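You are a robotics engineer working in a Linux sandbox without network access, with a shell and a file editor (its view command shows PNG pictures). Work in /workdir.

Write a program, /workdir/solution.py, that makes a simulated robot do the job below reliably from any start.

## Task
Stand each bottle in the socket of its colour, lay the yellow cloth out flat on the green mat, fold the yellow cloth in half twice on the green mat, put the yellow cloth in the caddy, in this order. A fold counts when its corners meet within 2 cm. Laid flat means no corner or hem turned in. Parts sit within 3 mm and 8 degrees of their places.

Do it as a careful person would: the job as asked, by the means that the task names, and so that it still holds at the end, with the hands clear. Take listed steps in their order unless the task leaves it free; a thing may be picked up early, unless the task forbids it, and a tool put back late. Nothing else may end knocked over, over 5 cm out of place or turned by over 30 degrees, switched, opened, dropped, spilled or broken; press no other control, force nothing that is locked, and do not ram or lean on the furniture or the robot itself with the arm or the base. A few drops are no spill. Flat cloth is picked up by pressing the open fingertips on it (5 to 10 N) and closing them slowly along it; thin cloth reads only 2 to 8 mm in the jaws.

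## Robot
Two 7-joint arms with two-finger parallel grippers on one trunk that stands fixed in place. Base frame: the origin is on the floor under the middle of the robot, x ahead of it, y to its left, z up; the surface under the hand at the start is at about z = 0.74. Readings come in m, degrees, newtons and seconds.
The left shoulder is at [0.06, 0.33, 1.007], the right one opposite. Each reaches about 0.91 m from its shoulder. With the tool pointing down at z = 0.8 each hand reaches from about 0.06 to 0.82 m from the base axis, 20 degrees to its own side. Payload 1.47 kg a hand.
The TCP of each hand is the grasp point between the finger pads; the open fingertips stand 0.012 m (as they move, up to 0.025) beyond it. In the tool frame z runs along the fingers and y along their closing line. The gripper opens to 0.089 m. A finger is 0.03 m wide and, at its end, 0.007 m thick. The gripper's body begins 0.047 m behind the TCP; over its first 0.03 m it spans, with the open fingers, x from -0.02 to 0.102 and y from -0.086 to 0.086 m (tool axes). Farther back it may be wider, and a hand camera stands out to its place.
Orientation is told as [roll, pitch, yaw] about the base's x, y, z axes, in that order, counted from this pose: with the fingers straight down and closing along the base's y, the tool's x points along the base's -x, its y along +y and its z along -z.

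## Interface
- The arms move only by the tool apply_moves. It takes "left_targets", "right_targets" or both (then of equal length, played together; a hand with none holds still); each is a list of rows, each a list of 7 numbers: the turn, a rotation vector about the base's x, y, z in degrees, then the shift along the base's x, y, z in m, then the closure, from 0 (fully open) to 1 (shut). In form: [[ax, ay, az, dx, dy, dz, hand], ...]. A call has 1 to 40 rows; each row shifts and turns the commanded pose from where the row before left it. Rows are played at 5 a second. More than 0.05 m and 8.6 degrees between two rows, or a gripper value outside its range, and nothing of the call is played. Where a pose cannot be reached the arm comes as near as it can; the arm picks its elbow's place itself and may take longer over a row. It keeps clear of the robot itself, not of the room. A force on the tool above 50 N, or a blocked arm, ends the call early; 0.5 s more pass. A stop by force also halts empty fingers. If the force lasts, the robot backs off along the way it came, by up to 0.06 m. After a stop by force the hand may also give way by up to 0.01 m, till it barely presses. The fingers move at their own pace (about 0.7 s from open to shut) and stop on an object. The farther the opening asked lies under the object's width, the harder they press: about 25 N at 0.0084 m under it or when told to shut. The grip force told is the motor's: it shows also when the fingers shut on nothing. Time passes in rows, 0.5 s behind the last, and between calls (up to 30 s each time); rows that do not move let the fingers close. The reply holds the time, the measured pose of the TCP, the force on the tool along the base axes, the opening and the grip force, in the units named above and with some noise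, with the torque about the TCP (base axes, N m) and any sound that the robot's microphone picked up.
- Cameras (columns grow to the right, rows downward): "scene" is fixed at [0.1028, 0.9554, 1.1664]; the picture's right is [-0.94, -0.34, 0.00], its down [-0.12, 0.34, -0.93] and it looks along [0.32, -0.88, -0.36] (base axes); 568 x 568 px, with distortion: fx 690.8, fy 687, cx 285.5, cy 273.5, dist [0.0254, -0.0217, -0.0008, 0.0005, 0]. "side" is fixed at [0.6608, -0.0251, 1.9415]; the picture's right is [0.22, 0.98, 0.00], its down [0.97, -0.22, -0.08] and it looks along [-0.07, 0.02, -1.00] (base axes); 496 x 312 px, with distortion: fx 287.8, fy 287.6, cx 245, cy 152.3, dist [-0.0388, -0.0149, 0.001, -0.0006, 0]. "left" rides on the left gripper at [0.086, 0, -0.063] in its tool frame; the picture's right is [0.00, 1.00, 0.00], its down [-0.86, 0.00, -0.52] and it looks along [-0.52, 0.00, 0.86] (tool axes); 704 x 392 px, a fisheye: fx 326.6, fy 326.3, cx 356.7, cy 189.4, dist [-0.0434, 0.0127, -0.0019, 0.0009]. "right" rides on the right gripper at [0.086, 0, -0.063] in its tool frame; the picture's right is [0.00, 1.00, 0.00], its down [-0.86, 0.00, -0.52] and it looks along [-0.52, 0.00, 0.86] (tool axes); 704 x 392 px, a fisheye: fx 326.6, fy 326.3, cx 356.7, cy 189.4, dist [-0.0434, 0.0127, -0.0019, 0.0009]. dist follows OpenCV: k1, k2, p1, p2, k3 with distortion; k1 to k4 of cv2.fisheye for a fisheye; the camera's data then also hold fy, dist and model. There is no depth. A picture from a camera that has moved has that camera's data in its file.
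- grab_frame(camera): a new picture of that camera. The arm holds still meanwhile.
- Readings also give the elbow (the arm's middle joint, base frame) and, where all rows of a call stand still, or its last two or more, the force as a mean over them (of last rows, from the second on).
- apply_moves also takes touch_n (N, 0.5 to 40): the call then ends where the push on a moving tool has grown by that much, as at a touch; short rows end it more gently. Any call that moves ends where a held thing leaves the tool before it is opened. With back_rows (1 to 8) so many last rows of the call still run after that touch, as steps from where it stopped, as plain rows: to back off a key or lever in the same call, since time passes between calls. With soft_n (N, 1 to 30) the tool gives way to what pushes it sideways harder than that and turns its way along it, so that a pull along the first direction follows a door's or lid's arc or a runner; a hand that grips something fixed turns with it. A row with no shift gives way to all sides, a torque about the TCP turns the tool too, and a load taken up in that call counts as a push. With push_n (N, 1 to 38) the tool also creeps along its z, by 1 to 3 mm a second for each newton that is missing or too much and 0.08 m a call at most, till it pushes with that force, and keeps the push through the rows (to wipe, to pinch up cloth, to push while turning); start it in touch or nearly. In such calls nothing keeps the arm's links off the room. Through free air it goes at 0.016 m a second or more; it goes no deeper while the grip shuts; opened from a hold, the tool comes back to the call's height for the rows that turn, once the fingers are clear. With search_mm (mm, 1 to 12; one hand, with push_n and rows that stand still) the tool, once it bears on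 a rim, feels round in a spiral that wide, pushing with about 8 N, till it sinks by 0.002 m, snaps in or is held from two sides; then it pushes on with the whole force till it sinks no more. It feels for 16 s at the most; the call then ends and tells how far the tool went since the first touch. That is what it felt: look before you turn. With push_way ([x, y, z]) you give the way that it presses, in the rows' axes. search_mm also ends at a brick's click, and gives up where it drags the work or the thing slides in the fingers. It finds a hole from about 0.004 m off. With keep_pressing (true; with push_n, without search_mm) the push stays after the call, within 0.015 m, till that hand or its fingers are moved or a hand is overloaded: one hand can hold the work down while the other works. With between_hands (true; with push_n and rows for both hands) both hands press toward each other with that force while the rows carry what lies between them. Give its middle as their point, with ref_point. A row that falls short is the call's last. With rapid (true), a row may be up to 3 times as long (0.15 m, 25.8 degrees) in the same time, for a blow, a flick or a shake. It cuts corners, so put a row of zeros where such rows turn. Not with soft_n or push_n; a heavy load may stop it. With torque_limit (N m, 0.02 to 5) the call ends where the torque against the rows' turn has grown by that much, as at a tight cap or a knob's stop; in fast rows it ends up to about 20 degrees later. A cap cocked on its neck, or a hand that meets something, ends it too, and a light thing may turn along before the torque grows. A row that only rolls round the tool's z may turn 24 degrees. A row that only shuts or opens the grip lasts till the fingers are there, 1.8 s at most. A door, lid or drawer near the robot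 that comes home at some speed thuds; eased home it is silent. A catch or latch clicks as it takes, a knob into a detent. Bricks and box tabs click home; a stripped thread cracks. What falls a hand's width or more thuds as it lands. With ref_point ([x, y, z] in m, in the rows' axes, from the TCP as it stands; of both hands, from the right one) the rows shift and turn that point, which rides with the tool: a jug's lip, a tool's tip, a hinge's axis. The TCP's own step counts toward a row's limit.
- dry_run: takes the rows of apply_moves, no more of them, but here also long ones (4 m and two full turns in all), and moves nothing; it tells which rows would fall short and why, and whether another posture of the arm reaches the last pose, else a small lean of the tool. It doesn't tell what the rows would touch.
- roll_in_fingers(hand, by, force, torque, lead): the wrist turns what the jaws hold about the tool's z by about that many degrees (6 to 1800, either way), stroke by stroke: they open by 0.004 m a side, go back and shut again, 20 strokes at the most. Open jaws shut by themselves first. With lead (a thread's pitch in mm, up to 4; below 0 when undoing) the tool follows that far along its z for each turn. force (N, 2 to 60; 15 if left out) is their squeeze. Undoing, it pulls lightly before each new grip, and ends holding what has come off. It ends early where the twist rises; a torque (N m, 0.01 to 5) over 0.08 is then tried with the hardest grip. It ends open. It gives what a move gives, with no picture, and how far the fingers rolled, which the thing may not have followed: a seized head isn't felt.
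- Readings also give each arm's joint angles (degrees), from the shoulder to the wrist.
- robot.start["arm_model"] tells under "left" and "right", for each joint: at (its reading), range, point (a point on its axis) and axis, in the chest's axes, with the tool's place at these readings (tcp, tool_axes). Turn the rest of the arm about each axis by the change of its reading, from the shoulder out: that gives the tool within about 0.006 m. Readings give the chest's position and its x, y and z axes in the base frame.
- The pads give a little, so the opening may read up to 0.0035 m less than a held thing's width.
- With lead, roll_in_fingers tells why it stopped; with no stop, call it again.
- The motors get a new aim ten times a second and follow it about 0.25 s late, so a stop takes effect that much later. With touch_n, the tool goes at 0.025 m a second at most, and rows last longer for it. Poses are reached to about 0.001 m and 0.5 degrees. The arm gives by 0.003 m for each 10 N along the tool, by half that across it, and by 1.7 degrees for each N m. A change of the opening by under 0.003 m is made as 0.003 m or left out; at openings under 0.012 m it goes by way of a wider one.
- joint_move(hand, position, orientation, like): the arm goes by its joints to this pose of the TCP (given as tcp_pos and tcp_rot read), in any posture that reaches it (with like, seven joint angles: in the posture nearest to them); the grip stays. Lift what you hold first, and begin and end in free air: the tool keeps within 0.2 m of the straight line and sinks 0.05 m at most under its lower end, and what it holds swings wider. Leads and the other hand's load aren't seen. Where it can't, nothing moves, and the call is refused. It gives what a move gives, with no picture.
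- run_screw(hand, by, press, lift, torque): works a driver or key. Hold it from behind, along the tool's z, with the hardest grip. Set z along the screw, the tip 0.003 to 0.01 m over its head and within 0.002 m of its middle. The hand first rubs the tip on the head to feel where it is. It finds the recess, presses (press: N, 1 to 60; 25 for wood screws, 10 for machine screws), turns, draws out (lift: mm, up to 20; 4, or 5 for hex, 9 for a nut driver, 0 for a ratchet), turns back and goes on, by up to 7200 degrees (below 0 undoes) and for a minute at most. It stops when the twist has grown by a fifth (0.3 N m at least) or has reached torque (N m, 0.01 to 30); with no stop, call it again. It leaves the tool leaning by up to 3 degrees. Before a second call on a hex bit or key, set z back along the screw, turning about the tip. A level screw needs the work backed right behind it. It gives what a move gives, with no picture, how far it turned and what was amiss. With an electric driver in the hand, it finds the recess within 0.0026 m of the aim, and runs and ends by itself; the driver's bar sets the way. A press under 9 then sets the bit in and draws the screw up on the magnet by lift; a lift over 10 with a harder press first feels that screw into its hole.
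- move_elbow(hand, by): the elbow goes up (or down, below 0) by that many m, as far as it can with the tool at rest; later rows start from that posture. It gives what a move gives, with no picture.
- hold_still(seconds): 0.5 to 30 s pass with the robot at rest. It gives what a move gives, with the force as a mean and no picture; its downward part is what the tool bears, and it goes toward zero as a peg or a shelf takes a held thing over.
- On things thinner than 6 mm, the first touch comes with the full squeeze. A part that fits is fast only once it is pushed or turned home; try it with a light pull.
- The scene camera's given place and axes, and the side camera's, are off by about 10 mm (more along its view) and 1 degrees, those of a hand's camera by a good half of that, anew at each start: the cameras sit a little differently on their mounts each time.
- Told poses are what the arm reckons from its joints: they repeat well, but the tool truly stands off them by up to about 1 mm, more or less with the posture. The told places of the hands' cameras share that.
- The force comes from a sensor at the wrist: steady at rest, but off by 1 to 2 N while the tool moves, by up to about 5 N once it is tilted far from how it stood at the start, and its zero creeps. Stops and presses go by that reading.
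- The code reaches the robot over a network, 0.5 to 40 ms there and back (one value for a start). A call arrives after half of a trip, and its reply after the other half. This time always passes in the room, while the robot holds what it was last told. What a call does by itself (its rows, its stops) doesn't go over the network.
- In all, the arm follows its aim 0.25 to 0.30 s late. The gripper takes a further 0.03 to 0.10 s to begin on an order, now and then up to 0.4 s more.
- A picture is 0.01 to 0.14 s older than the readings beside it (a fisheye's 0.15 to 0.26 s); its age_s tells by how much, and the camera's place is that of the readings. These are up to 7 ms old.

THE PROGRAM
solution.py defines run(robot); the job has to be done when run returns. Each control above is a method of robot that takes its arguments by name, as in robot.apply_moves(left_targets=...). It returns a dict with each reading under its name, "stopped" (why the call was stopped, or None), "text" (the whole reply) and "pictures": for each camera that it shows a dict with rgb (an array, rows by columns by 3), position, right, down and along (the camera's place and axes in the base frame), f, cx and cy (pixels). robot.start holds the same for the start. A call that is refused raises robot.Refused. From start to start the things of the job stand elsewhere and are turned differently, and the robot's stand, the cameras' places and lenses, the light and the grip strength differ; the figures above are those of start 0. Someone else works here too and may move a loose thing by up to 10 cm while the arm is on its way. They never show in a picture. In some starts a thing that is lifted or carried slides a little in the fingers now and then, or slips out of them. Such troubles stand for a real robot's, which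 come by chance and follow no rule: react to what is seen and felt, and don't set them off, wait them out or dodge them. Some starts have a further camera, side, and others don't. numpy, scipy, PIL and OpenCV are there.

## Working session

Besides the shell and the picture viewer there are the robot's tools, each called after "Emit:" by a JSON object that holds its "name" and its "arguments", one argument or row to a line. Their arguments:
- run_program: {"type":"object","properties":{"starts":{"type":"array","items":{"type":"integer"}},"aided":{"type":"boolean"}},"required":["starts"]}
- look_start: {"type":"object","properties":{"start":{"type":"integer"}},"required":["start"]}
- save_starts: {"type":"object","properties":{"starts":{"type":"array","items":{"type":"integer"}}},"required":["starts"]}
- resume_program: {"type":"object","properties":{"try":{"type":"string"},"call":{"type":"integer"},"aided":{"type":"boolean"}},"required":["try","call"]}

Start 0 reads:
time_s: 0.0
left_tcp_pos: [0.4788, 0.1936, 0.9915]
left_tcp_rot: [0.0, 0.0, 0.0]
left_force: [0.0, 0.0, 0.0]
left_moment: [0.0, 0.0, 0.0]
left_finger_gap: 0.0889
left_finger_force: 0.1
left_joint angles: [40.7, -6.9, -21.7, 119.9, -2.8, 66.6, -159.7]
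left_elbow: [0.0828, 0.3361, 1.304]
right_tcp_pos: [0.4845, -0.2248, 0.9985]
right_tcp_rot: [0.0, 0.0, 0.0]
right_force: [0.0, 0.0, 0.0]
right_moment: [0.0, 0.0, 0.0]
right_finger_gap: 0.0889
right_finger_force: 0.1
right_joint angles: [51.3, -9.0, -35.3, 119.6, -5.6, 67.9, -161.5]
right_elbow: [0.082, -0.352, 1.3028]
chest position: [-0.0001, -0.0, 1.007]
chest axes: [[1.0, 0.0004, 0.0], [-0.0004, 1.0, 0.0], [0.0, 0.0, 1.0]]
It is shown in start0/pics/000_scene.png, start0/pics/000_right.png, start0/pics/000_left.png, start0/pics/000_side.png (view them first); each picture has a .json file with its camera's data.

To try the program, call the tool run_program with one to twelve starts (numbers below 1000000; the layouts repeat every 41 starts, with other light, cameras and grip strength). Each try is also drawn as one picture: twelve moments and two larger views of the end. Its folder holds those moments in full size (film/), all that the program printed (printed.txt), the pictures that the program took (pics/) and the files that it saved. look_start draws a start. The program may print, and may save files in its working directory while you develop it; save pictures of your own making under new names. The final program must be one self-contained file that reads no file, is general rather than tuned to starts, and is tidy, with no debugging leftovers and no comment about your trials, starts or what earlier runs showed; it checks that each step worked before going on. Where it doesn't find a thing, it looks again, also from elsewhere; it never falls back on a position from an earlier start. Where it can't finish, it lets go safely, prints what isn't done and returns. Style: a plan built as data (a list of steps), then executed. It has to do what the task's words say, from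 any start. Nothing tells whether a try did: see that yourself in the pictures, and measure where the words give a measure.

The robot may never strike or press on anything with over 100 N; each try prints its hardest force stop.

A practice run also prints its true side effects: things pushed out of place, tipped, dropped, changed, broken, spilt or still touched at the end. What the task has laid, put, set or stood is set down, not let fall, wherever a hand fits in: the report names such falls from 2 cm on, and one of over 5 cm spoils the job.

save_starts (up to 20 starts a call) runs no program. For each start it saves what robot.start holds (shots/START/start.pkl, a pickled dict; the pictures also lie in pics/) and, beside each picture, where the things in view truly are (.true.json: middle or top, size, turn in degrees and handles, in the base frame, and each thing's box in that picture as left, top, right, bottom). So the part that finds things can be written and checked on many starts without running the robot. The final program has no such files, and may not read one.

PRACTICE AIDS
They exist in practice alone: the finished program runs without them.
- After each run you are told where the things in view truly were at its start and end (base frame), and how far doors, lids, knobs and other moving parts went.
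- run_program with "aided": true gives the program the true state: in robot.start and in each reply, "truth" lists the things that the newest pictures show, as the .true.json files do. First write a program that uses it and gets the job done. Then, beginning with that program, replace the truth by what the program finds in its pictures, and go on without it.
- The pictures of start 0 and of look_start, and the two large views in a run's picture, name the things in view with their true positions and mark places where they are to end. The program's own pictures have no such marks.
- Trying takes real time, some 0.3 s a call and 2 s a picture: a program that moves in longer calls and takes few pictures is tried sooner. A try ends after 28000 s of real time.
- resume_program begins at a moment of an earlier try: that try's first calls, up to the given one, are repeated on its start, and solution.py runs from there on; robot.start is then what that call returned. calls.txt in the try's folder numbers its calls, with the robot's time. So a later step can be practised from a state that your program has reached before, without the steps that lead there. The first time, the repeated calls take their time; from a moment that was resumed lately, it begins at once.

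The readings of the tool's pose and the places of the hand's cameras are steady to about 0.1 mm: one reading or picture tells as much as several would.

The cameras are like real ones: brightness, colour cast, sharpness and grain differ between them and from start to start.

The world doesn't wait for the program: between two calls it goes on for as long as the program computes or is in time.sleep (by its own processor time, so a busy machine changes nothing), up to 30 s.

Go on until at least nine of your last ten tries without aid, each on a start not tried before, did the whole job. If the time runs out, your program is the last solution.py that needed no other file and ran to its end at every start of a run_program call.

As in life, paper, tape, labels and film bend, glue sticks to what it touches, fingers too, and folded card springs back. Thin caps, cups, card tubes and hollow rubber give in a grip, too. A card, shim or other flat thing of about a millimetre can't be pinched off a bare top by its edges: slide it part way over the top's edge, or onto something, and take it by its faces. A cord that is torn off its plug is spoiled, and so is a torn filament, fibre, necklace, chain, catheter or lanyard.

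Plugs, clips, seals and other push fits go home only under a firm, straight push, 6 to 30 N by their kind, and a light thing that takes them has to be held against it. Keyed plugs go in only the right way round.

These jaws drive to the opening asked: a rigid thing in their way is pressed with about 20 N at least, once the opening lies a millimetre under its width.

```bash
cd /workdir; ls -laR . | head -60; nproc; free -g; python3 -c "import cv2, scipy, numpy, sys; print(cv2.__version__, scipy.__version__, numpy.__version__, sys.version)"
```

```text
.:
total 16
drwxr-xr-x  4 agent agent 4096 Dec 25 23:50 .
drwxr-xr-x 22 root  root  4096 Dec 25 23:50 ..
drwxr-xr-x  2 agent agent 4096 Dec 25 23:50 pics
drwxr-xr-x  3 agent agent 4096 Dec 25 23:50 start0

./pics:
total 8
drwxr-xr-x 2 agent agent 4096 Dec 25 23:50 .
drwxr-xr-x 4 agent agent 4096 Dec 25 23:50 ..

./start0:
total 12
drwxr-xr-x 3 agent agent 4096 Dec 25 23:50 .
drwxr-xr-x 4 agent agent 4096 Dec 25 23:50 ..
drwxr-xr-x 2 agent agent 4096 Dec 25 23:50 pics

./start0/pics:
total 1480
drwxr-xr-x 2 agent agent   4096 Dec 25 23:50 .
drwxr-xr-x 3 agent agent   4096 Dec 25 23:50 ..
-rw-r--r-- 1 agent agent    273 Jan  1  1970 000_left.json
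-rw-r--r-- 1 agent agent 415430 Jan  1  1970 000_left.png
-rw-r--r-- 1 agent agent    274 Jan  1  1970 000_right.json
-rw-r--r-- 1 agent agent 427502 Jan  1  1970 000_right.png
-rw-r--r-- 1 agent agent    278 Jan  1  1970 000_scene.json
-rw-r--r-- 1 agent agent 400084 Jan  1  1970 000_scene.png
-rw-r--r-- 1 agent agent    276 Jan  1  1970 000_side.json
-rw-r--r-- 1 agent agent 240216 Jan  1  1970 000_side.png
2
               total        used        free      shared  buff/cache   available
Mem:               3           0           3           0           0           3
Swap:              0           0           0
4.12.0 1.16.1 2.3.5 3.13.15 (main, Aug  5 2026, 12:25:43) [GCC 15.3.0]
```

View /workdir/start0/pics/000_scene.png

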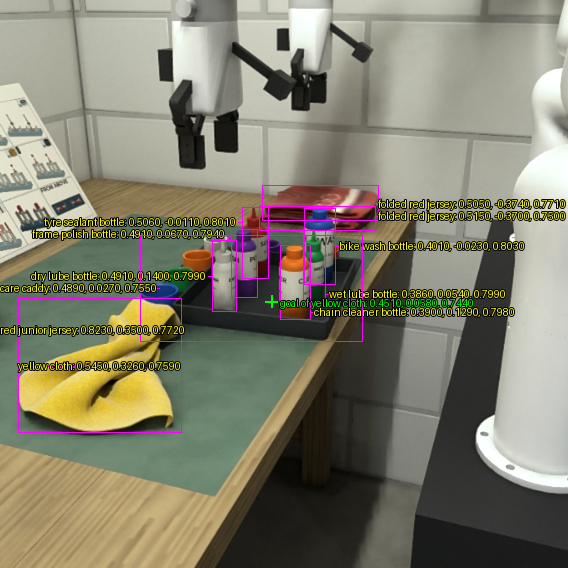

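View /workdir/start0/pics/000_side.png

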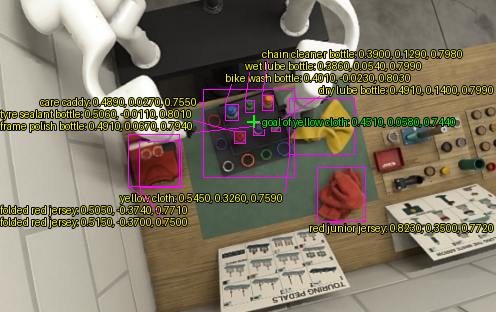

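View /workdir/start0/pics/000_left.png

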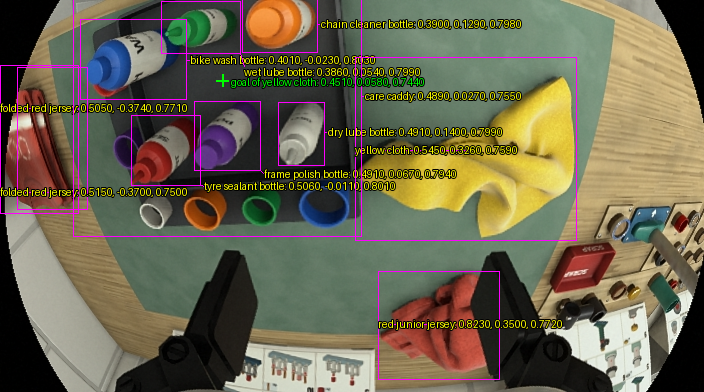

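View /workdir/start0/pics/000_right.png

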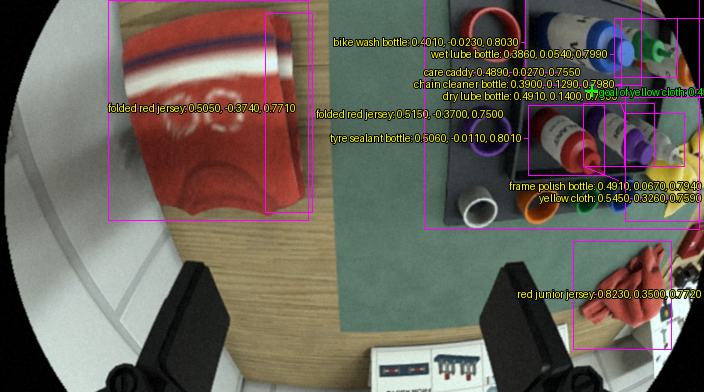

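Emit:
{"name": "save_starts", "arguments": {
  "starts": [0,1,2,3,4,5,6,7,8,9,10,11,12,13,14,15,16,17,18,19]
}}

```text
shots/0: start.pkl, pics/000_scene.true.json, pics/000_right.true.json, pics/000_left.true.json, pics/000_side.true.json
shots/1: start.pkl, pics/000_scene.true.json, pics/000_right.true.json, pics/000_left.true.json, pics/000_side.true.json
shots/2: start.pkl, pics/000_scene.true.json, pics/000_right.true.json, pics/000_left.true.json, pics/000_side.true.json
shots/3: start.pkl, pics/000_scene.true.json, pics/000_right.true.json, pics/000_left.true.json, pics/000_side.true.json
shots/4: start.pkl, pics/000_scene.true.json, pics/000_right.true.json, pics/000_left.true.json, pics/000_side.true.json
shots/5: start.pkl, pics/000_scene.true.json, pics/000_right.true.json, pics/000_left.true.json, pics/000_side.true.json
shots/6: start.pkl, pics/000_scene.true.json, pics/000_right.true.json, pics/000_left.true.json, pics/000_side.true.json
shots/7: start.pkl, pics/000_scene.true.json, pics/000_right.true.json, pics/000_left.true.json, pics/000_side.true.json
shots/8: start.pkl, pics/000_scene.true.json, pics/000_right.true.json, pics/000_left.true.json, pics/000_side.true.json
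shots/9: start.pkl, pics/000_scene.true.json, pics/000_right.true.json, pics/000_left.true.json, pics/000_side.true.json
shots/10: start.pkl, pics/000_scene.true.json, pics/000_right.true.json, pics/000_left.true.json, pics/000_side.true.json
shots/11: start.pkl, pics/000_scene.true.json, pics/000_right.true.json, pics/000_left.true.json, pics/000_side.true.json
shots/12: start.pkl, pics/000_scene.true.json, pics/000_right.true.json, pics/000_left.true.json, pics/000_side.true.json
shots/13: start.pkl, pics/000_scene.true.json, pics/000_right.true.json, pics/000_left.true.json, pics/000_side.true.json
shots/14: start.pkl, pics/000_scene.true.json, pics/000_right.true.json, pics/000_left.true.json, pics/000_side.true.json
shots/15: start.pkl, pics/000_scene.true.json, pics/000_right.true.json, pics/000_left.true.json, pics/000_side.true.json
shots/16: start.pkl, pics/000_scene.true.json, pics/000_right.true.json, pics/000_left.true.json, pics/000_side.true.json
shots/17: start.pkl, pics/000_scene.true.json, pics/000_right.true.json, pics/000_left.true.json, pics/000_side.true.json
shots/18: start.pkl, pics/000_scene.true.json, pics/000_right.true.json, pics/000_left.true.json, pics/000_side.true.json
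shots/19: start.pkl, pics/000_scene.true.json, pics/000_right.true.json, pics/000_left.true.json, pics/000_side.true.json
```

```bash
cd /workdir; for f in start0/pics/*.json; do echo $f; cat $f; echo; done; pip list 2>/dev/null
```

```text
start0/pics/000_left.json
{"position": [0.3926, 0.1932, 1.0544], "right": [-0.0012, 1.0, -0.0005], "down": [0.8555, 0.0014, 0.5179], "along": [0.5179, 0.0002, -0.8555], "f": 326.6, "cx": 356.7, "cy": 189.4, "fy": 326.3, "dist": [-0.0434, 0.0127, -0.0019, 0.0009], "model": "fisheye", "age_s": 0.237}
start0/pics/000_right.json
{"position": [0.3981, -0.2249, 1.0618], "right": [-0.0013, 1.0, -0.001], "down": [0.8553, 0.0016, 0.5183], "along": [0.5183, -0.0002, -0.8553], "f": 326.6, "cx": 356.7, "cy": 189.4, "fy": 326.3, "dist": [-0.0434, 0.0127, -0.0019, 0.0009], "model": "fisheye", "age_s": 0.221}
start0/pics/000_scene.json
{"position": [0.1028, 0.9554, 1.1664], "right": [-0.9394, -0.3429, 0.0], "down": [-0.1246, 0.3413, -0.9317], "along": [0.3195, -0.8752, -0.3633], "f": 690.8, "cx": 285.5, "cy": 273.5, "fy": 687.0, "dist": [0.0254, -0.0217, -0.0008, 0.0005, 0], "model": "radial", "age_s": 0.033}
start0/pics/000_side.json
{"position": [0.6608, -0.0251, 1.9415], "right": [0.2168, 0.9762, 0.0], "down": [0.9734, -0.2162, -0.0761], "along": [-0.0743, 0.0165, -0.9971], "f": 287.8, "cx": 245.0, "cy": 152.3, "fy": 287.6, "dist": [-0.0388, -0.0149, 0.001, -0.0006, 0], "model": "radial", "age_s": 0.04}
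```

```bash
cd /workdir; ls shots/0 shots/0/pics; cat shots/0/pics/000_side.true.json; python3 -c "
import pickle
d=pickle.load(open('shots/0/start.pkl','rb'))
for k,v in d.items():
    if k=='pictures':
        for c,p in v.items(): print(c,{a:(b if a!='rgb' else b.shape) for a,b in p.items()})
    else: print(k,':',v)
"; pip list 2>/dev/null; which gcc g++ cc
```

```text
shots/0:
pics
start.pkl

shots/0/pics:
000_left.json
000_left.png
000_left.true.json
000_right.json
000_right.png
000_right.true.json
000_scene.json
000_scene.png
000_scene.true.json
000_side.json
000_side.png
000_side.true.json
{"time_s": 0.0, "things": [{"name": "bike wash bottle", "centre": [0.401, -0.023, 0.803], "size": [0.045, 0.045, 0.118], "yaw": -105.0, "tilt": 0, "foot_top_z": [0.744, 0.862], "box": [225, 104, 238, 120]}, {"name": "wet lube bottle", "centre": [0.386, 0.054, 0.799], "size": [0.031, 0.031, 0.11], "yaw": -92.0, "tilt": 0, "foot_top_z": [0.744, 0.854], "box": [245, 100, 254, 112]}, {"name": "chain cleaner bottle", "centre": [0.39, 0.129, 0.798], "size": [0.04, 0.04, 0.108], "yaw": -79.0, "tilt": 0, "foot_top_z": [0.744, 0.852], "box": [262, 95, 273, 110]}, {"name": "dry lube bottle", "centre": [0.491, 0.14, 0.799], "size": [0.031, 0.031, 0.11], "yaw": -65.0, "tilt": 0, "foot_top_z": [0.744, 0.854], "box": [271, 120, 280, 131]}, {"name": "frame polish bottle", "centre": [0.491, 0.067, 0.794], "size": [0.036, 0.036, 0.101], "yaw": -65.0, "tilt": 0, "foot_top_z": [0.744, 0.845], "box": [253, 123, 264, 135]}, {"name": "tyre sealant bottle", "centre": [0.506, -0.011, 0.801], "size": [0.042, 0.042, 0.114], "yaw": -65.0, "tilt": 0, "foot_top_z": [0.744, 0.858], "box": [234, 131, 245, 143]}, {"name": "yellow cloth", "centre": [0.545, 0.326, 0.759], "corners": [[0.428, 0.415, 0.753], [0.556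, 0.187, 0.75], [0.656, 0.359, 0.741], [0.57, 0.461, 0.758]], "top_z": 0.799, "own_corners": [[0.568, 0.193, 0.742], [0.572, 0.33, 0.741], [0.435, 0.42, 0.741], [0.656, 0.359, 0.741]], "lies_open": 0.32, "box": [289, 98, 354, 154]}, {"name": "green mat", "top": [0.61, 0.125, 0.74], "size": [0.75, 0.54], "yaw": -90.0}, {"name": "caddy", "top": [0.451, 0.058, 0.744], "size": [0.232, 0.21], "yaw": -85.0}, {"name": "folded red jersey", "centre": [0.505, -0.374, 0.771], "size": [0.189, 0.229, 0.021], "yaw": -89.0, "tilt": 0, "foot_top_z": [0.761, 0.782], "box": [128, 134, 179, 186]}, {"name": "folded red jersey", "centre": [0.515, -0.37, 0.75], "size": [0.189, 0.229, 0.021], "yaw": -91.0, "tilt": 0, "foot_top_z": [0.738, 0.762], "box": [139, 141, 181, 187]}, {"name": "care caddy", "centre": [0.489, 0.027, 0.755], "size": [0.312, 0.292, 0.03], "yaw": -85.0, "tilt": 0, "foot_top_z": [0.74, 0.77], "box": [203, 89, 294, 177]}, {"name": "red junior jersey", "centre": [0.823, 0.35, 0.772], "corners": [[0.722, 0.401, 0.744], [0.87, 0.232, 0.748], [0.922, 0.305, 0.742], [0.752, 0.449, 0.743]], "top_z": 0.851, "own_corners": [[0.744, 0.345, 0.741], [0.816, 0.354, 0.741], [0.872, 0.251, 0.741], [0.768, 0.427, 0.741]], "lies_open": 0.21, "neck": [0.907, 0.327, 0.745], "box": [317, 167, 365, 221]}]}stopped : None
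text : time_s: 0.0
left_tcp_pos: [0.4788, 0.1936, 0.9915]
left_tcp_rot: [0.0, 0.0, 0.0]
left_force: [0.0, 0.0, 0.0]
left_moment: [0.0, 0.0, 0.0]
left_finger_gap: 0.0889
left_finger_force: 0.1
left_joint angles: [40.7, -6.9, -21.7, 119.9, -2.8, 66.6, -159.7]
left_elbow: [0.0828, 0.3361, 1.304]
right_tcp_pos: [0.4845, -0.2248, 0.9985]
right_tcp_rot: [0.0, 0.0, 0.0]
right_force: [0.0, 0.0, 0.0]
right_moment: [0.0, 0.0, 0.0]
right_finger_gap: 0.0889
right_finger_force: 0.1
right_joint angles: [51.3, -9.0, -35.3, 119.6, -5.6, 67.9, -161.5]
right_elbow: [0.082, -0.352, 1.3028]
chest position: [-0.0001, -0.0, 1.007]
chest axes: [[1.0, 0.0004, 0.0], [-0.0004, 1.0, 0.0], [0.0, 0.0, 1.0]]
time_s : 0.0
left_tcp_pos : [0.4788, 0.1936, 0.9915]
left_tcp_rot : [0.0, 0.0, 0.0]
left_force : [0.0, 0.0, 0.0]
left_moment : [0.0, 0.0, 0.0]
left_finger_gap : 0.0889
left_finger_force : 0.1
left_joint angles : [40.7, -6.9, -21.7, 119.9, -2.8, 66.6, -159.7]
left_elbow : [0.0828, 0.3361, 1.304]
right_tcp_pos : [0.4845, -0.2248, 0.9985]
right_tcp_rot : [0.0, 0.0, 0.0]
right_force : [0.0, 0.0, 0.0]
right_moment : [0.0, 0.0, 0.0]
right_finger_gap : 0.0889
right_finger_force : 0.1
right_joint angles : [51.3, -9.0, -35.3, 119.6, -5.6, 67.9, -161.5]
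right_elbow : [0.082, -0.352, 1.3028]
chest position : [-0.0001, -0.0, 1.007]
chest axes : [[1.0, 0.0004, 0.0], [-0.0004, 1.0, 0.0], [0.0, 0.0, 1.0]]
scene {'position': array([0.1028, 0.9554, 1.1664]), 'right': array([-0.9394, -0.3429,  0.    ]), 'down': array([-0.1246,  0.3413, -0.9317]), 'along': array([ 0.3195, -0.8752, -0.3633]), 'f': 690.8, 'cx': 285.5, 'cy': 273.5, 'fy': 687.0, 'dist': array([ 0.0254, -0.0217, -0.0008,  0.0005,  0.    ]), 'model': 'radial', 'age_s': 0.033, 'rgb': (568, 568, 3)}
right {'position': array([ 0.3981, -0.2249,  1.0618]), 'right': array([-0.0013,  1.    , -0.001 ]), 'down': array([0.8553, 0.0016, 0.5183]), 'along': array([ 5.183e-01, -2.000e-04, -8.553e-01]), 'f': 326.6, 'cx': 356.7, 'cy': 189.4, 'fy': 326.3, 'dist': array([-0.0434,  0.0127, -0.0019,  0.0009]), 'model': 'fisheye', 'age_s': 0.221, 'rgb': (392, 704, 3)}
left {'position': array([0.3926, 0.1932, 1.0544]), 'right': array([-1.2e-03,  1.0e+00, -5.0e-04]), 'down': array([0.8555, 0.0014, 0.5179]), 'along': array([ 5.179e-01,  2.000e-04, -8.555e-01]), 'f': 326.6, 'cx': 356.7, 'cy': 189.4, 'fy': 326.3, 'dist': array([-0.0434,  0.0127, -0.0019,  0.0009]), 'model': 'fisheye', 'age_s': 0.237, 'rgb': (392, 704, 3)}
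side {'position': array([ 0.6608, -0.0251,  1.9415]), 'right': array([0.2168, 0.9762, 0.    ]), 'down': array([ 0.9734, -0.2162, -0.0761]), 'along': array([-0.0743,  0.0165, -0.9971]), 'f': 287.8, 'cx': 245.0, 'cy': 152.3, 'fy': 287.6, 'dist': array([-0.0388, -0.0149,  0.001 , -0.0006,  0.    ]), 'model': 'radial', 'age_s': 0.04, 'rgb': (312, 496, 3)}
arm_model : {'left': {'at': [40.7, -6.86, -21.66, 119.86, -2.76, 66.57, -159.72], 'range': [[-175.0, 175.0], [-116.0, 118.0], [-175.0, 175.0], [-3.0, 181.0], [-175.0, 175.0], [-95.0, 178.0], [-175.0, 175.0]], 'point': [[0.06, 0.33, 0.0], [0.06, 0.33, 0.0], [0.0335, 0.3528, 0.2909], [0.0828, 0.3359, 0.2967], [0.4078, 0.2198, 0.2314], [0.4078, 0.2198, 0.2314], [0.479, 0.1935, 0.1343]], 'axis': [[0.0, 0.0, -1.0], [0.6521, 0.7582, 0.0], [0.0905, -0.0778, -0.9929], [0.3283, 0.9436, -0.044], [-0.8605, 0.3179, 0.3982], [0.3466, 0.938, 0.0001], [0.0005, -0.0003, 1.0]], 'slides': [False, False, False, False, False, False, False], 'tcp': [0.4789, 0.1935, -0.0155], 'tool_axes': [[-1.0, 0.0, 0.0005], [0.0, 1.0, 0.0003], [-0.0005, 0.0003, -1.0]]}, 'right': {'at': [51.28, -8.98, -35.26, 119.61, -5.58, 67.85, -161.53], 'range': [[-175.0, 175.0], [-116.0, 118.0], [-175.0, 175.0], [-3.0, 181.0], [-175.0, 175.0], [-95.0, 178.0], [-175.0, 175.0]], 'point': [[0.06, -0.33, 0.0], [0.06, -0.33, 0.0], [0.0314, -0.3657, 0.2894], [0.0815, -0.3516, 0.2961], [0.4124, -0.249, 0.2383], [0.4124, -0.249, 0.2383], [0.4844, -0.225, 0.1413]], 'axis': [[0.0, 0.0, 1.0], [-0.7802, 0.6255, 0.0], [-0.0976, -0.1218, 0.9877], [-0.2805, 0.9556, 0.0901], [0.8784, 0.2934, -0.3772], [-0.3168, 0.9485, 0.0], [-0.0003, -0.0001, -1.0]], 'slides': [False, False, False, False, False, False, False], 'tcp': [0.4844, -0.225, -0.0085], 'tool_axes': [[-1.0, 0.0, 0.0003], [0.0, 1.0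, -0.0001], [-0.0003, -0.0001, -1.0]]}}which: no gcc in (/usr/local/sbin:/usr/local/bin:/usr/sbin:/usr/bin:/sbin:/bin)
which: no g++ in (/usr/local/sbin:/usr/local/bin:/usr/sbin:/usr/bin:/sbin:/bin)
which: no cc in (/usr/local/sbin:/usr/local/bin:/usr/sbin:/usr/bin:/sbin:/bin)
```

Emit:
{"name": "save_starts", "arguments": {
  "starts": [20,21,22,23,24,25,26,27,28,29,30,31,32,33,34,35,36,37,38,39]
}}

```text
shots/20: start.pkl, pics/000_scene.true.json, pics/000_right.true.json, pics/000_left.true.json, pics/000_side.true.json
shots/21: start.pkl, pics/000_scene.true.json, pics/000_right.true.json, pics/000_left.true.json, pics/000_side.true.json
shots/22: start.pkl, pics/000_scene.true.json, pics/000_right.true.json, pics/000_left.true.json, pics/000_side.true.json
shots/23: start.pkl, pics/000_scene.true.json, pics/000_right.true.json, pics/000_left.true.json, pics/000_side.true.json
shots/24: start.pkl, pics/000_scene.true.json, pics/000_right.true.json, pics/000_left.true.json, pics/000_side.true.json
shots/25: start.pkl, pics/000_scene.true.json, pics/000_right.true.json, pics/000_left.true.json, pics/000_side.true.json
shots/26: start.pkl, pics/000_scene.true.json, pics/000_right.true.json, pics/000_left.true.json, pics/000_side.true.json
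shots/27: start.pkl, pics/000_scene.true.json, pics/000_right.true.json, pics/000_left.true.json, pics/000_side.true.json
shots/28: start.pkl, pics/000_scene.true.json, pics/000_right.true.json, pics/000_left.true.json, pics/000_side.true.json
shots/29: start.pkl, pics/000_scene.true.json, pics/000_right.true.json, pics/000_left.true.json, pics/000_side.true.json
shots/30: start.pkl, pics/000_scene.true.json, pics/000_right.true.json, pics/000_left.true.json, pics/000_side.true.json
shots/31: start.pkl, pics/000_scene.true.json, pics/000_right.true.json, pics/000_left.true.json, pics/000_side.true.json
shots/32: start.pkl, pics/000_scene.true.json, pics/000_right.true.json, pics/000_left.true.json, pics/000_side.true.json
shots/33: start.pkl, pics/000_scene.true.json, pics/000_right.true.json, pics/000_left.true.json, pics/000_side.true.json
shots/34: start.pkl, pics/000_scene.true.json, pics/000_right.true.json, pics/000_left.true.json, pics/000_side.true.json
shots/35: start.pkl, pics/000_scene.true.json, pics/000_right.true.json, pics/000_left.true.json, pics/000_side.true.json
shots/36: start.pkl, pics/000_scene.true.json, pics/000_right.true.json, pics/000_left.true.json, pics/000_side.true.json
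shots/37: start.pkl, pics/000_scene.true.json, pics/000_right.true.json, pics/000_left.true.json, pics/000_side.true.json
shots/38: start.pkl, pics/000_scene.true.json, pics/000_right.true.json, pics/000_left.true.json, pics/000_side.true.json
shots/39: start.pkl, pics/000_scene.true.json, pics/000_right.true.json, pics/000_left.true.json, pics/000_side.true.json
```

```bash
cd /workdir; mkdir -p dev; cat > dev/summ.py <<'E'
import json,pickle,glob,os,sys
import numpy as np
for s in range(0,41):
    if not os.path.exists(f'shots/{s}'): continue
    d=pickle.load(open(f'shots/{s}/start.pkl','rb'))
    T={}
    for f in glob.glob(f'shots/{s}/pics/*.true.json'):
        for t in json.load(open(f))['things']: T[t['name']]=t
    print('==',s,list(d['pictures']), d['left_tcp_pos'],d['left_tcp_rot'],d['right_tcp_pos'],d['chest position'], d['pictures']['scene']['position'])
    for n,t in T.items():
        print('    ',n,t.get('centre',t.get('top')),t.get('size'),t.get('yaw'),t.get('lies_open',''),t.get('top_z',''))
E
python3 dev/summ.py | head -230
```

```text
== 0 ['scene', 'right', 'left', 'side'] [0.4788, 0.1936, 0.9915] [0.0, 0.0, 0.0] [0.4845, -0.2248, 0.9985] [-0.0001, -0.0, 1.007] [0.1028 0.9554 1.1664]
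     bike wash bottle [0.401, -0.023, 0.803] [0.045, 0.045, 0.118] -105.0  
     wet lube bottle [0.386, 0.054, 0.799] [0.031, 0.031, 0.11] -92.0  
     chain cleaner bottle [0.39, 0.129, 0.798] [0.04, 0.04, 0.108] -79.0  
     dry lube bottle [0.491, 0.14, 0.799] [0.031, 0.031, 0.11] -65.0  
     frame polish bottle [0.491, 0.067, 0.794] [0.036, 0.036, 0.101] -65.0  
     tyre sealant bottle [0.506, -0.011, 0.801] [0.042, 0.042, 0.114] -65.0  
     yellow cloth [0.545, 0.326, 0.759] None None 0.32 0.799
     green mat [0.61, 0.125, 0.74] [0.75, 0.54] -90.0  
     caddy [0.451, 0.058, 0.744] [0.232, 0.21] -85.0  
     folded red jersey [0.515, -0.37, 0.75] [0.189, 0.229, 0.021] -91.0  
     care caddy [0.489, 0.027, 0.755] [0.312, 0.292, 0.03] -85.0  
     red junior jersey [0.823, 0.35, 0.772] None None 0.21 0.851
== 1 ['scene', 'right', 'left', 'side'] [0.4368, 0.1529, 1.0227] [0.0, 0.0, 0.1] [0.3917, -0.2465, 1.0863] [0.0001, -0.0001, 1.0069] [-0.1535  1.2131  1.2801]
     bike wash bottle [0.368, -0.117, 0.803] [0.045, 0.045, 0.118] -110.0  
     wet lube bottle [0.36, -0.039, 0.799] [0.031, 0.031, 0.11] -97.0  
     chain cleaner bottle [0.37, 0.035, 0.798] [0.04, 0.04, 0.108] -84.0  
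     dry lube bottle [0.472, 0.037, 0.799] [0.031, 0.031, 0.11] -70.0  
     frame polish bottle [0.465, -0.035, 0.794] [0.036, 0.036, 0.101] -70.0  
     tyre sealant bottle [0.474, -0.115, 0.801] [0.042, 0.042, 0.114] -70.0  
     yellow cloth [0.503, 0.299, 0.76] None None 0.3 0.799
     green mat [0.56, 0.125, 0.74] [0.75, 0.54] -90.0  
     caddy [0.425, -0.041, 0.744] [0.232, 0.21] -90.0  
     folded red jersey [0.465, -0.37, 0.75] [0.189, 0.229, 0.021] -91.0  
     care caddy [0.46, -0.075, 0.755] [0.312, 0.292, 0.03] -90.0  
== 2 ['scene', 'right', 'left', 'side'] [0.4442, 0.1302, 1.0188] [0.0, 0.0, 0.0] [0.345, -0.1848, 1.0156] [0.0002, 0.0001, 1.0069] [0.2951 1.0438 1.063 ]
     bike wash bottle [0.368, -0.117, 0.803] [0.045, 0.045, 0.118] -110.0  
     wet lube bottle [0.36, -0.039, 0.799] [0.031, 0.031, 0.11] -97.0  
     chain cleaner bottle [0.37, 0.035, 0.798] [0.04, 0.04, 0.108] -84.0  
     dry lube bottle [0.472, 0.037, 0.799] [0.031, 0.031, 0.11] -70.0  
     frame polish bottle [0.465, -0.035, 0.794] [0.036, 0.036, 0.101] -70.0  
     tyre sealant bottle [0.474, -0.115, 0.801] [0.042, 0.042, 0.114] -70.0  
     yellow cloth [0.505, 0.372, 0.762] None None 0.27 0.802
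     green mat [0.56, 0.125, 0.74] [0.75, 0.54] -90.0  
     caddy [0.425, -0.041, 0.744] [0.232, 0.21] -90.0  
     care caddy [0.46, -0.075, 0.755] [0.312, 0.292, 0.03] -90.0  
     folded red jersey [0.465, -0.37, 0.75] [0.189, 0.229, 0.021] -91.0  
== 3 ['scene', 'right', 'left', 'side'] [0.4579, 0.0694, 0.9791] [0.0, 0.0, 0.1] [0.4298, -0.2546, 1.0057] [-0.0001, -0.0001, 1.007] [0.0736 0.9191 1.3226]
     bike wash bottle [0.318, -0.117, 0.803] [0.045, 0.045, 0.118] -110.0  
     wet lube bottle [0.31, -0.039, 0.799] [0.031, 0.031, 0.11] -97.0  
     chain cleaner bottle [0.32, 0.035, 0.798] [0.04, 0.04, 0.108] -84.0  
     dry lube bottle [0.422, 0.037, 0.799] [0.031, 0.031, 0.11] -70.0  
     frame polish bottle [0.415, -0.035, 0.794] [0.036, 0.036, 0.101] -70.0  
     tyre sealant bottle [0.424, -0.115, 0.801] [0.042, 0.042, 0.114] -70.0  
     yellow cloth [0.466, 0.319, 0.761] None None 0.3 0.811
     green mat [0.51, 0.125, 0.74] [0.75, 0.54] -90.0  
     caddy [0.375, -0.041, 0.744] [0.232, 0.21] -90.0  
     folded red jersey [0.415, -0.37, 0.75] [0.189, 0.229, 0.021] -91.0  
     care caddy [0.41, -0.075, 0.755] [0.312, 0.292, 0.03] -90.0  
     red junior jersey [0.723, 0.35, 0.772] None None 0.21 0.851
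== 4 ['scene', 'right', 'left', 'side'] [0.4447, 0.1269, 1.0148] [0.0, 0.0, 0.0] [0.3984, -0.2357, 1.0594] [-0.0001, -0.0, 1.0071] [0.0854 0.929  1.2607]
     bike wash bottle [0.368, -0.117, 0.803] [0.045, 0.045, 0.118] -110.0  
     wet lube bottle [0.36, -0.039, 0.799] [0.031, 0.031, 0.11] -97.0  
     chain cleaner bottle [0.37, 0.035, 0.798] [0.04, 0.04, 0.108] -84.0  
     dry lube bottle [0.472, 0.037, 0.799] [0.031, 0.031, 0.11] -70.0  
     frame polish bottle [0.465, -0.035, 0.794] [0.036, 0.036, 0.101] -70.0  
     tyre sealant bottle [0.474, -0.115, 0.801] [0.042, 0.042, 0.114] -70.0  
     yellow cloth [0.498, 0.275, 0.758] None None 0.32 0.797
     green mat [0.56, 0.125, 0.74] [0.75, 0.54] -90.0  
     caddy [0.425, -0.041, 0.744] [0.232, 0.21] -90.0  
     folded red jersey [0.465, -0.371, 0.75] [0.189, 0.229, 0.021] -91.0  
     care caddy [0.46, -0.075, 0.755] [0.312, 0.292, 0.03] -90.0  
== 5 ['scene', 'right', 'left', 'side'] [0.4369, 0.1517, 1.0578] [0.0, 0.0, 0.0] [0.4705, -0.2671, 0.9864] [-0.0001, -0.0, 1.0072] [0.9002 0.8839 1.3363]
     bike wash bottle [0.347, -0.031, 0.803] [0.045, 0.045, 0.118] -106.0  
     wet lube bottle [0.334, 0.046, 0.799] [0.031, 0.031, 0.11] -94.0  
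     chain cleaner bottle [0.34, 0.121, 0.798] [0.04, 0.04, 0.108] -81.0  
     dry lube bottle [0.441, 0.129, 0.799] [0.031, 0.031, 0.11] -67.0  
     frame polish bottle [0.439, 0.056, 0.794] [0.036, 0.036, 0.101] -67.0  
     tyre sealant bottle [0.452, -0.023, 0.801] [0.042, 0.042, 0.114] -67.0  
     yellow cloth [0.495, 0.326, 0.759] None None 0.32 0.798
     green mat [0.56, 0.125, 0.74] [0.75, 0.54] -90.0  
     caddy [0.399, 0.048, 0.744] [0.232, 0.21] -87.0  
     folded red jersey [0.465, -0.37, 0.75] [0.189, 0.229, 0.021] -91.0  
     care caddy [0.436, 0.016, 0.755] [0.312, 0.292, 0.03] -87.0  
== 6 ['scene', 'right', 'left', 'side'] [0.4416, 0.1395, 1.0134] [0.1, 0.0, 0.0] [0.3699, -0.278, 1.0818] [0.0, 0.0001, 1.0071] [-0.2048  1.628   1.3452]
     bike wash bottle [0.368, -0.117, 0.803] [0.045, 0.045, 0.118] -110.0  
     wet lube bottle [0.36, -0.039, 0.799] [0.031, 0.031, 0.11] -97.0  
     chain cleaner bottle [0.37, 0.035, 0.798] [0.04, 0.04, 0.108] -84.0  
     dry lube bottle [0.472, 0.037, 0.799] [0.031, 0.031, 0.11] -70.0  
     frame polish bottle [0.465, -0.035, 0.794] [0.036, 0.036, 0.101] -70.0  
     tyre sealant bottle [0.474, -0.115, 0.801] [0.042, 0.042, 0.114] -70.0  
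     yellow cloth [0.531, 0.331, 0.758] None None 0.31 0.797
     green mat [0.56, 0.125, 0.74] [0.75, 0.54] -90.0  
     caddy [0.425, -0.041, 0.744] [0.232, 0.21] -90.0  
     folded red jersey [0.465, -0.37, 0.75] [0.189, 0.229, 0.021] -91.0  
     care caddy [0.46, -0.075, 0.755] [0.312, 0.292, 0.03] -90.0  
== 7 ['scene', 'right', 'left', 'side'] [0.4909, 0.0872, 1.086] [0.0, 0.0, 0.0] [0.4055, -0.2227, 1.0849] [-0.0, -0.0, 1.0068] [0.069  0.8903 1.3324]
     bike wash bottle [0.368, -0.117, 0.803] [0.045, 0.045, 0.118] -110.0  
     wet lube bottle [0.36, -0.039, 0.799] [0.031, 0.031, 0.11] -97.0  
     chain cleaner bottle [0.37, 0.035, 0.798] [0.04, 0.04, 0.108] -84.0  
     dry lube bottle [0.472, 0.037, 0.799] [0.031, 0.031, 0.11] -70.0  
     frame polish bottle [0.465, -0.035, 0.794] [0.036, 0.036, 0.101] -70.0  
     tyre sealant bottle [0.474, -0.115, 0.801] [0.042, 0.042, 0.114] -70.0  
     yellow cloth [0.501, 0.369, 0.76] None None 0.29 0.806
     green mat [0.56, 0.125, 0.74] [0.75, 0.54] -90.0  
     caddy [0.425, -0.041, 0.744] [0.232, 0.21] -90.0  
     folded red jersey [0.465, -0.371, 0.75] [0.189, 0.229, 0.021] -91.0  
     care caddy [0.46, -0.075, 0.755] [0.312, 0.292, 0.03] -90.0  
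== 8 ['scene', 'right', 'left', 'side'] [0.3672, 0.1361, 1.0772] [0.0, 0.0, 0.0] [0.3389, -0.1962, 1.0095] [0.0, 0.0002, 1.007] [0.1506 0.8944 1.1513]
     bike wash bottle [0.695, 0.085, 0.803] [0.045, 0.045, 0.118] 70.0  
     wet lube bottle [0.703, 0.007, 0.799] [0.031, 0.031, 0.11] 82.0  
     chain cleaner bottle [0.692, -0.067, 0.798] [0.04, 0.04, 0.108] 95.0  
     dry lube bottle [0.59, -0.068, 0.799] [0.031, 0.031, 0.11] 109.0  
     frame polish bottle [0.598, 0.004, 0.794] [0.036, 0.036, 0.101] 109.0  
     tyre sealant bottle [0.589, 0.084, 0.801] [0.042, 0.042, 0.114] 109.0  
     yellow cloth [0.545, 0.326, 0.759] None None 0.31 0.799
     green mat [0.61, 0.125, 0.74] [0.75, 0.54] -90.0  
     caddy [0.638, 0.01, 0.744] [0.232, 0.21] 89.0  
     folded red jersey [0.515, -0.37, 0.75] [0.189, 0.229, 0.021] -91.0  
     care caddy [0.603, 0.044, 0.755] [0.312, 0.292, 0.03] 89.0  
== 9 ['scene', 'right', 'left', 'side'] [0.435, 0.158, 1.0347] [0.0, 0.1, 0.0] [0.4154, -0.204, 1.0503] [-0.0, 0.0, 1.0072] [0.1742 0.9555 1.2808]
     bike wash bottle [0.368, -0.117, 0.803] [0.045, 0.045, 0.118] -110.0  
     wet lube bottle [0.36, -0.039, 0.799] [0.031, 0.031, 0.11] -97.0  
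     chain cleaner bottle [0.37, 0.035, 0.798] [0.04, 0.04, 0.108] -84.0  
     dry lube bottle [0.472, 0.037, 0.799] [0.031, 0.031, 0.11] -70.0  
     frame polish bottle [0.465, -0.035, 0.794] [0.036, 0.036, 0.101] -70.0  
     tyre sealant bottle [0.474, -0.115, 0.801] [0.042, 0.042, 0.114] -70.0  
     yellow cloth [0.53, 0.347, 0.764] None None 0.19 0.823
     green mat [0.56, 0.125, 0.74] [0.75, 0.54] -90.0  
     caddy [0.425, -0.041, 0.744] [0.232, 0.21] -90.0  
     folded red jersey [0.465, -0.371, 0.75] [0.189, 0.229, 0.021] -91.0  
     care caddy [0.46, -0.075, 0.755] [0.312, 0.292, 0.03] -90.0  
== 10 ['scene', 'right', 'left', 'side'] [0.4407, 0.1414, 0.9825] [0.0, 0.0, 0.0] [0.4071, -0.2192, 1.0275] [0.0001, -0.0, 1.007] [0.1726 0.9531 1.244 ]
     bike wash bottle [0.399, -0.006, 0.803] [0.045, 0.045, 0.118] -112.0  
     wet lube bottle [0.395, 0.072, 0.799] [0.031, 0.031, 0.11] -100.0  
     chain cleaner bottle [0.408, 0.145, 0.798] [0.04, 0.04, 0.108] -87.0  
     dry lube bottle [0.51, 0.142, 0.799] [0.031, 0.031, 0.11] -73.0  
     frame polish bottle [0.5, 0.071, 0.794] [0.036, 0.036, 0.101] -73.0  
     tyre sealant bottle [0.505, -0.01, 0.801] [0.042, 0.042, 0.114] -73.0  
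     yellow cloth [0.495, 0.326, 0.759] None None 0.32 0.798
     green mat [0.56, 0.125, 0.74] [0.75, 0.54] -90.0  
     caddy [0.46, 0.067, 0.744] [0.232, 0.21] -93.0  
     care caddy [0.493, 0.031, 0.755] [0.312, 0.292, 0.03] -93.0  
     folded red jersey [0.465, -0.371, 0.75] [0.189, 0.229, 0.021] -91.0  
     red junior jersey [0.773, 0.349, 0.772] None None 0.21 0.851
== 11 ['scene', 'right', 'left', 'side'] [0.3875, 0.0555, 1.088] [0.0, 0.0, 0.0] [0.4477, -0.3527, 1.0611] [-0.0001, 0.0002, 1.007] [0.4307 1.6862 1.2956]
     bike wash bottle [0.345, -0.081, 0.803] [0.045, 0.045, 0.118] -118.0  
     wet lube bottle [0.349, -0.002, 0.799] [0.031, 0.031, 0.11] -106.0  
     chain cleaner bottle [0.369, 0.069, 0.798] [0.04, 0.04, 0.108] -93.0  
     dry lube bottle [0.471, 0.056, 0.799] [0.031, 0.031, 0.11] -79.0  
     frame polish bottle [0.453, -0.014, 0.794] [0.036, 0.036, 0.101] -79.0  
     tyre sealant bottle [0.45, -0.095, 0.801] [0.042, 0.042, 0.114] -79.0  
     yellow cloth [0.494, 0.226, 0.759] None None 0.31 0.803
     green mat [0.56, 0.025, 0.74] [0.75, 0.54] -90.0  
     caddy [0.412, -0.014, 0.744] [0.232, 0.21] -99.0  
     folded red jersey [0.465, -0.471, 0.75] [0.189, 0.229, 0.021] -91.0  
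     care caddy [0.442, -0.053, 0.755] [0.312, 0.292, 0.03] -99.0  
== 12 ['scene', 'right', 'left', 'side'] [0.4444, 0.1298, 1.0011] [0.0, 0.0, 0.0] [0.4141, -0.206, 1.0555] [0.0002, -0.0, 1.007] [0.9105 0.8811 1.3188]
     bike wash bottle [0.487, -0.087, 0.803] [0.045, 0.045, 0.118] -17.0  
     wet lube bottle [0.409, -0.099, 0.799] [0.031, 0.031, 0.11] -4.0  
     chain cleaner bottle [0.335, -0.092, 0.798] [0.04, 0.04, 0.108] 9.0  
     dry lube bottle [0.328, 0.009, 0.799] [0.031, 0.031, 0.11] 23.0  
     frame polish bottle [0.4, 0.006, 0.794] [0.036, 0.036, 0.101] 23.0  
     tyre sealant bottle [0.479, 0.019, 0.801] [0.042, 0.042, 0.114] 23.0  
     yellow cloth [0.495, 0.326, 0.759] None None 0.32 0.798
     green mat [0.56, 0.125, 0.74] [0.75, 0.54] -90.0  
     caddy [0.408, -0.034, 0.744] [0.232, 0.21] 3.0  
     care caddy [0.44, 0.003, 0.755] [0.312, 0.292, 0.03] 3.0  
     folded red jersey [0.465, -0.37, 0.75] [0.189, 0.229, 0.021] -91.0  
== 13 ['scene', 'right', 'left', 'side'] [0.4499, 0.1098, 1.0431] [0.0, 0.0, 0.0] [0.4273, -0.2709, 1.0037] [0.0, -0.0003, 1.007] [0.229  0.9902 1.2299]
     bike wash bottle [0.368, -0.117, 0.803] [0.045, 0.045, 0.118] -110.0  
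     wet lube bottle [0.36, -0.039, 0.799] [0.031, 0.031, 0.11] -97.0  
     chain cleaner bottle [0.37, 0.035, 0.798] [0.04, 0.04, 0.108] -84.0  
     dry lube bottle [0.472, 0.037, 0.799] [0.031, 0.031, 0.11] -70.0  
     frame polish bottle [0.465, -0.035, 0.794] [0.036, 0.036, 0.101] -70.0  
     tyre sealant bottle [0.474, -0.115, 0.801] [0.042, 0.042, 0.114] -70.0  
     yellow cloth [0.524, 0.317, 0.761] None None 0.3 0.801
     green mat [0.56, 0.125, 0.74] [0.75, 0.54] -90.0  
     caddy [0.425, -0.041, 0.744] [0.232, 0.21] -90.0  
     folded red jersey [0.465, -0.37, 0.75] [0.189, 0.229, 0.021] -91.0  
     care caddy [0.46, -0.075, 0.755] [0.312, 0.292, 0.03] -90.0  
== 14 ['scene', 'right', 'left', 'side'] [0.4769, 0.1295, 0.9873] [0.0, -0.1, -0.2] [0.4475, -0.2913, 0.9782] [0.0, 0.0001, 1.007] [0.3625 1.0191 1.2178]
     bike wash bottle [0.368, -0.117, 0.803] [0.045, 0.045, 0.118] -110.0  
     wet lube bottle [0.36, -0.039, 0.799] [0.031, 0.031, 0.11] -97.0  
     chain cleaner bottle [0.37, 0.035, 0.798] [0.04, 0.04, 0.108] -84.0  
     dry lube bottle [0.472, 0.037, 0.799] [0.031, 0.031, 0.11] -70.0  
     frame polish bottle [0.465, -0.035, 0.794] [0.036, 0.036, 0.101] -70.0  
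     tyre sealant bottle [0.474, -0.115, 0.801] [0.042, 0.042, 0.114] -70.0  
     yellow cloth [0.529, 0.298, 0.761] None None 0.29 0.806
     green mat [0.56, 0.125, 0.74] [0.75, 0.54] -90.0  
     caddy [0.425, -0.041, 0.744] [0.232, 0.21] -90.0  
     folded red jersey [0.465, -0.37, 0.75] [0.189, 0.229, 0.021] -91.0  
     care caddy [0.46, -0.075, 0.755] [0.312, 0.292, 0.03] -90.0  
     red junior jersey [0.773, 0.35, 0.772] None None 0.21 0.851
== 15 ['scene', 'right', 'left', 'side'] [0.4575, 0.0708, 0.9848] [0.0, -0.1, 0.0] [0.5049, -0.3226, 1.0393] [-0.0001, -0.0, 1.0071] [0.0377 0.9063 1.2612]
     bike wash bottle [0.368, -0.117, 0.803] [0.045, 0.045, 0.118] -110.0  
     wet lube bottle [0.36, -0.039, 0.799] [0.031, 0.031, 0.11] -97.0  
     chain cleaner bottle [0.37, 0.035, 0.798] [0.04, 0.04, 0.108] -84.0  
     dry lube bottle [0.472, 0.037, 0.799] [0.031, 0.031, 0.11] -70.0  
     frame polish bottle [0.465, -0.035, 0.794] [0.036, 0.036, 0.101] -70.0  
     tyre sealant bottle [0.474, -0.115, 0.801] [0.042, 0.042, 0.114] -70.0  
     yellow cloth [0.482, 0.352, 0.758] None None 0.3 0.788
     green mat [0.56, 0.125, 0.74] [0.75, 0.54] -90.0  
     caddy [0.425, -0.041, 0.744] [0.232, 0.21] -90.0  
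     folded red jersey [0.465, -0.371, 0.75] [0.189, 0.229, 0.021] -91.0  
     care caddy [0.46, -0.075, 0.755] [0.312, 0.292, 0.03] -90.0  
== 16 ['scene', 'right', 'left', 'side'] [0.3778, 0.1025, 1.0633] [0.0, 0.0, 0.0] [0.4376, -0.3033, 1.0372] [0.0001, 0.0001, 1.007] [0.4008 0.9936 1.3004]
     bike wash bottle [0.368, -0.117, 0.803] [0.045, 0.045, 0.118] -110.0  
     wet lube bottle [0.36, -0.039, 0.799] [0.031, 0.031, 0.11] -97.0  
     chain cleaner bottle [0.37, 0.035, 0.798] [0.04, 0.04, 0.108] -84.0  
     dry lube bottle [0.472, 0.037, 0.799] [0.031, 0.031, 0.11] -70.0  
     frame polish bottle [0.465, -0.035, 0.794] [0.036, 0.036, 0.101] -70.0  
     tyre sealant bottle [0.474, -0.115, 0.801] [0.042, 0.042, 0.114] -70.0  
     yellow cloth [0.479, 0.331, 0.758] None None 0.32 0.805
     green mat [0.56, 0.125, 0.74] [0.75, 0.54] -90.0  
     caddy [0.425, -0.041, 0.744] [0.232, 0.21] -90.0  
     folded red jersey [0.465, -0.371, 0.75] [0.189, 0.229, 0.021] -91.0  
     care caddy [0.46, -0.075, 0.755] [0.312, 0.292, 0.03] -90.0  
== 17 ['scene', 'right', 'left', 'side'] [0.4562, 0.078, 0.9952] [0.0, 0.0, 0.0] [0.3987, -0.2344, 1.0665] [-0.0, -0.0001, 1.0069] [0.1946 0.9569 1.2172]
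     bike wash bottle [0.519, -0.042, 0.803] [0.045, 0.045, 0.118] 71.0  
     wet lube bottle [0.529, -0.119, 0.799] [0.031, 0.031, 0.11] 84.0  
     chain cleaner bottle [0.52, -0.194, 0.798] [0.04, 0.04, 0.108] 97.0  
     dry lube bottle [0.418, -0.197, 0.799] [0.031, 0.031, 0.11] 111.0  
     frame polish bottle [0.424, -0.125, 0.794] [0.036, 0.036, 0.101] 111.0  
     tyre sealant bottle [0.413, -0.045, 0.801] [0.042, 0.042, 0.114] 111.0  
     yellow cloth [0.495, 0.326, 0.759] None None 0.32 0.798
     green mat [0.56, 0.125, 0.74] [0.75, 0.54] -90.0  
     caddy [0.464, -0.118, 0.744] [0.232, 0.21] 91.0  
     care caddy [0.428, -0.085, 0.755] [0.312, 0.292, 0.03] 91.0  
     folded red jersey [0.465, -0.37, 0.75] [0.189, 0.229, 0.021] -91.0  
== 18 ['scene', 'right', 'left', 'side'] [0.6211, 0.2299, 0.9839] [0.0, 0.0, 0.0] [0.4839, -0.2258, 0.9824] [0.0, -0.0001, 1.0071] [-0.1102  0.8665  1.1396]
     bike wash bottle [0.355, -0.002, 0.803] [0.045, 0.045, 0.118] -101.0  
     wet lube bottle [0.335, 0.074, 0.799] [0.031, 0.031, 0.11] -88.0  
     chain cleaner bottle [0.333, 0.149, 0.798] [0.04, 0.04, 0.108] -75.0  
     dry lube bottle [0.433, 0.167, 0.799] [0.031, 0.031, 0.11] -61.0  
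     frame polish bottle [0.438, 0.094, 0.794] [0.036, 0.036, 0.101] -61.0  
     tyre sealant bottle [0.459, 0.017, 0.801] [0.042, 0.042, 0.114] -61.0  
     yellow cloth [0.5, 0.326, 0.763] None None 0.21 0.805
     green mat [0.56, 0.125, 0.74] [0.75, 0.54] -90.0  
     caddy [0.399, 0.082, 0.744] [0.232, 0.21] -81.0  Traceback (most recent call last):
  File "/workdir/dev/summ.py", line 11, in <module>
    print('    ',n,t.get('centre',t.get('top')),t.get('size'),t.get('yaw'),t.get('lies_open',''),t.get('top_z',''))
    ~~~~~^^^^^^^^^^^^^^^^^^^^^^^^^^^^^^^^^^^^^^^^^^^^^^^^^^^^^^^^^^^^^^^^^^^^^^^^^^^^^^^^^^^^^^^^^^^^^^^^^^^^^^^^^^
BrokenPipeError: [Errno 32] Broken pipe
```

Emit:
{"name": "save_starts", "arguments": {
  "starts": [40,41,42,43,44,45,46,49,53,58]
}}

```text
shots/40: start.pkl, pics/000_scene.true.json, pics/000_right.true.json, pics/000_left.true.json, pics/000_side.true.json
shots/41: start.pkl, pics/000_scene.true.json, pics/000_right.true.json, pics/000_left.true.json, pics/000_side.true.json
shots/42: start.pkl, pics/000_scene.true.json, pics/000_right.true.json, pics/000_left.true.json, pics/000_side.true.json
shots/43: start.pkl, pics/000_scene.true.json, pics/000_right.true.json, pics/000_left.true.json, pics/000_side.true.json
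shots/44: start.pkl, pics/000_scene.true.json, pics/000_right.true.json, pics/000_left.true.json, pics/000_side.true.json
shots/45: start.pkl, pics/000_scene.true.json, pics/000_right.true.json, pics/000_left.true.json, pics/000_side.true.json
shots/46: start.pkl, pics/000_scene.true.json, pics/000_right.true.json, pics/000_left.true.json, pics/000_side.true.json
shots/49: start.pkl, pics/000_scene.true.json, pics/000_right.true.json, pics/000_left.true.json, pics/000_side.true.json
shots/53: start.pkl, pics/000_scene.true.json, pics/000_right.true.json, pics/000_left.true.json, pics/000_side.true.json
shots/58: start.pkl, pics/000_scene.true.json, pics/000_right.true.json, pics/000_left.true.json, pics/000_side.true.json
```

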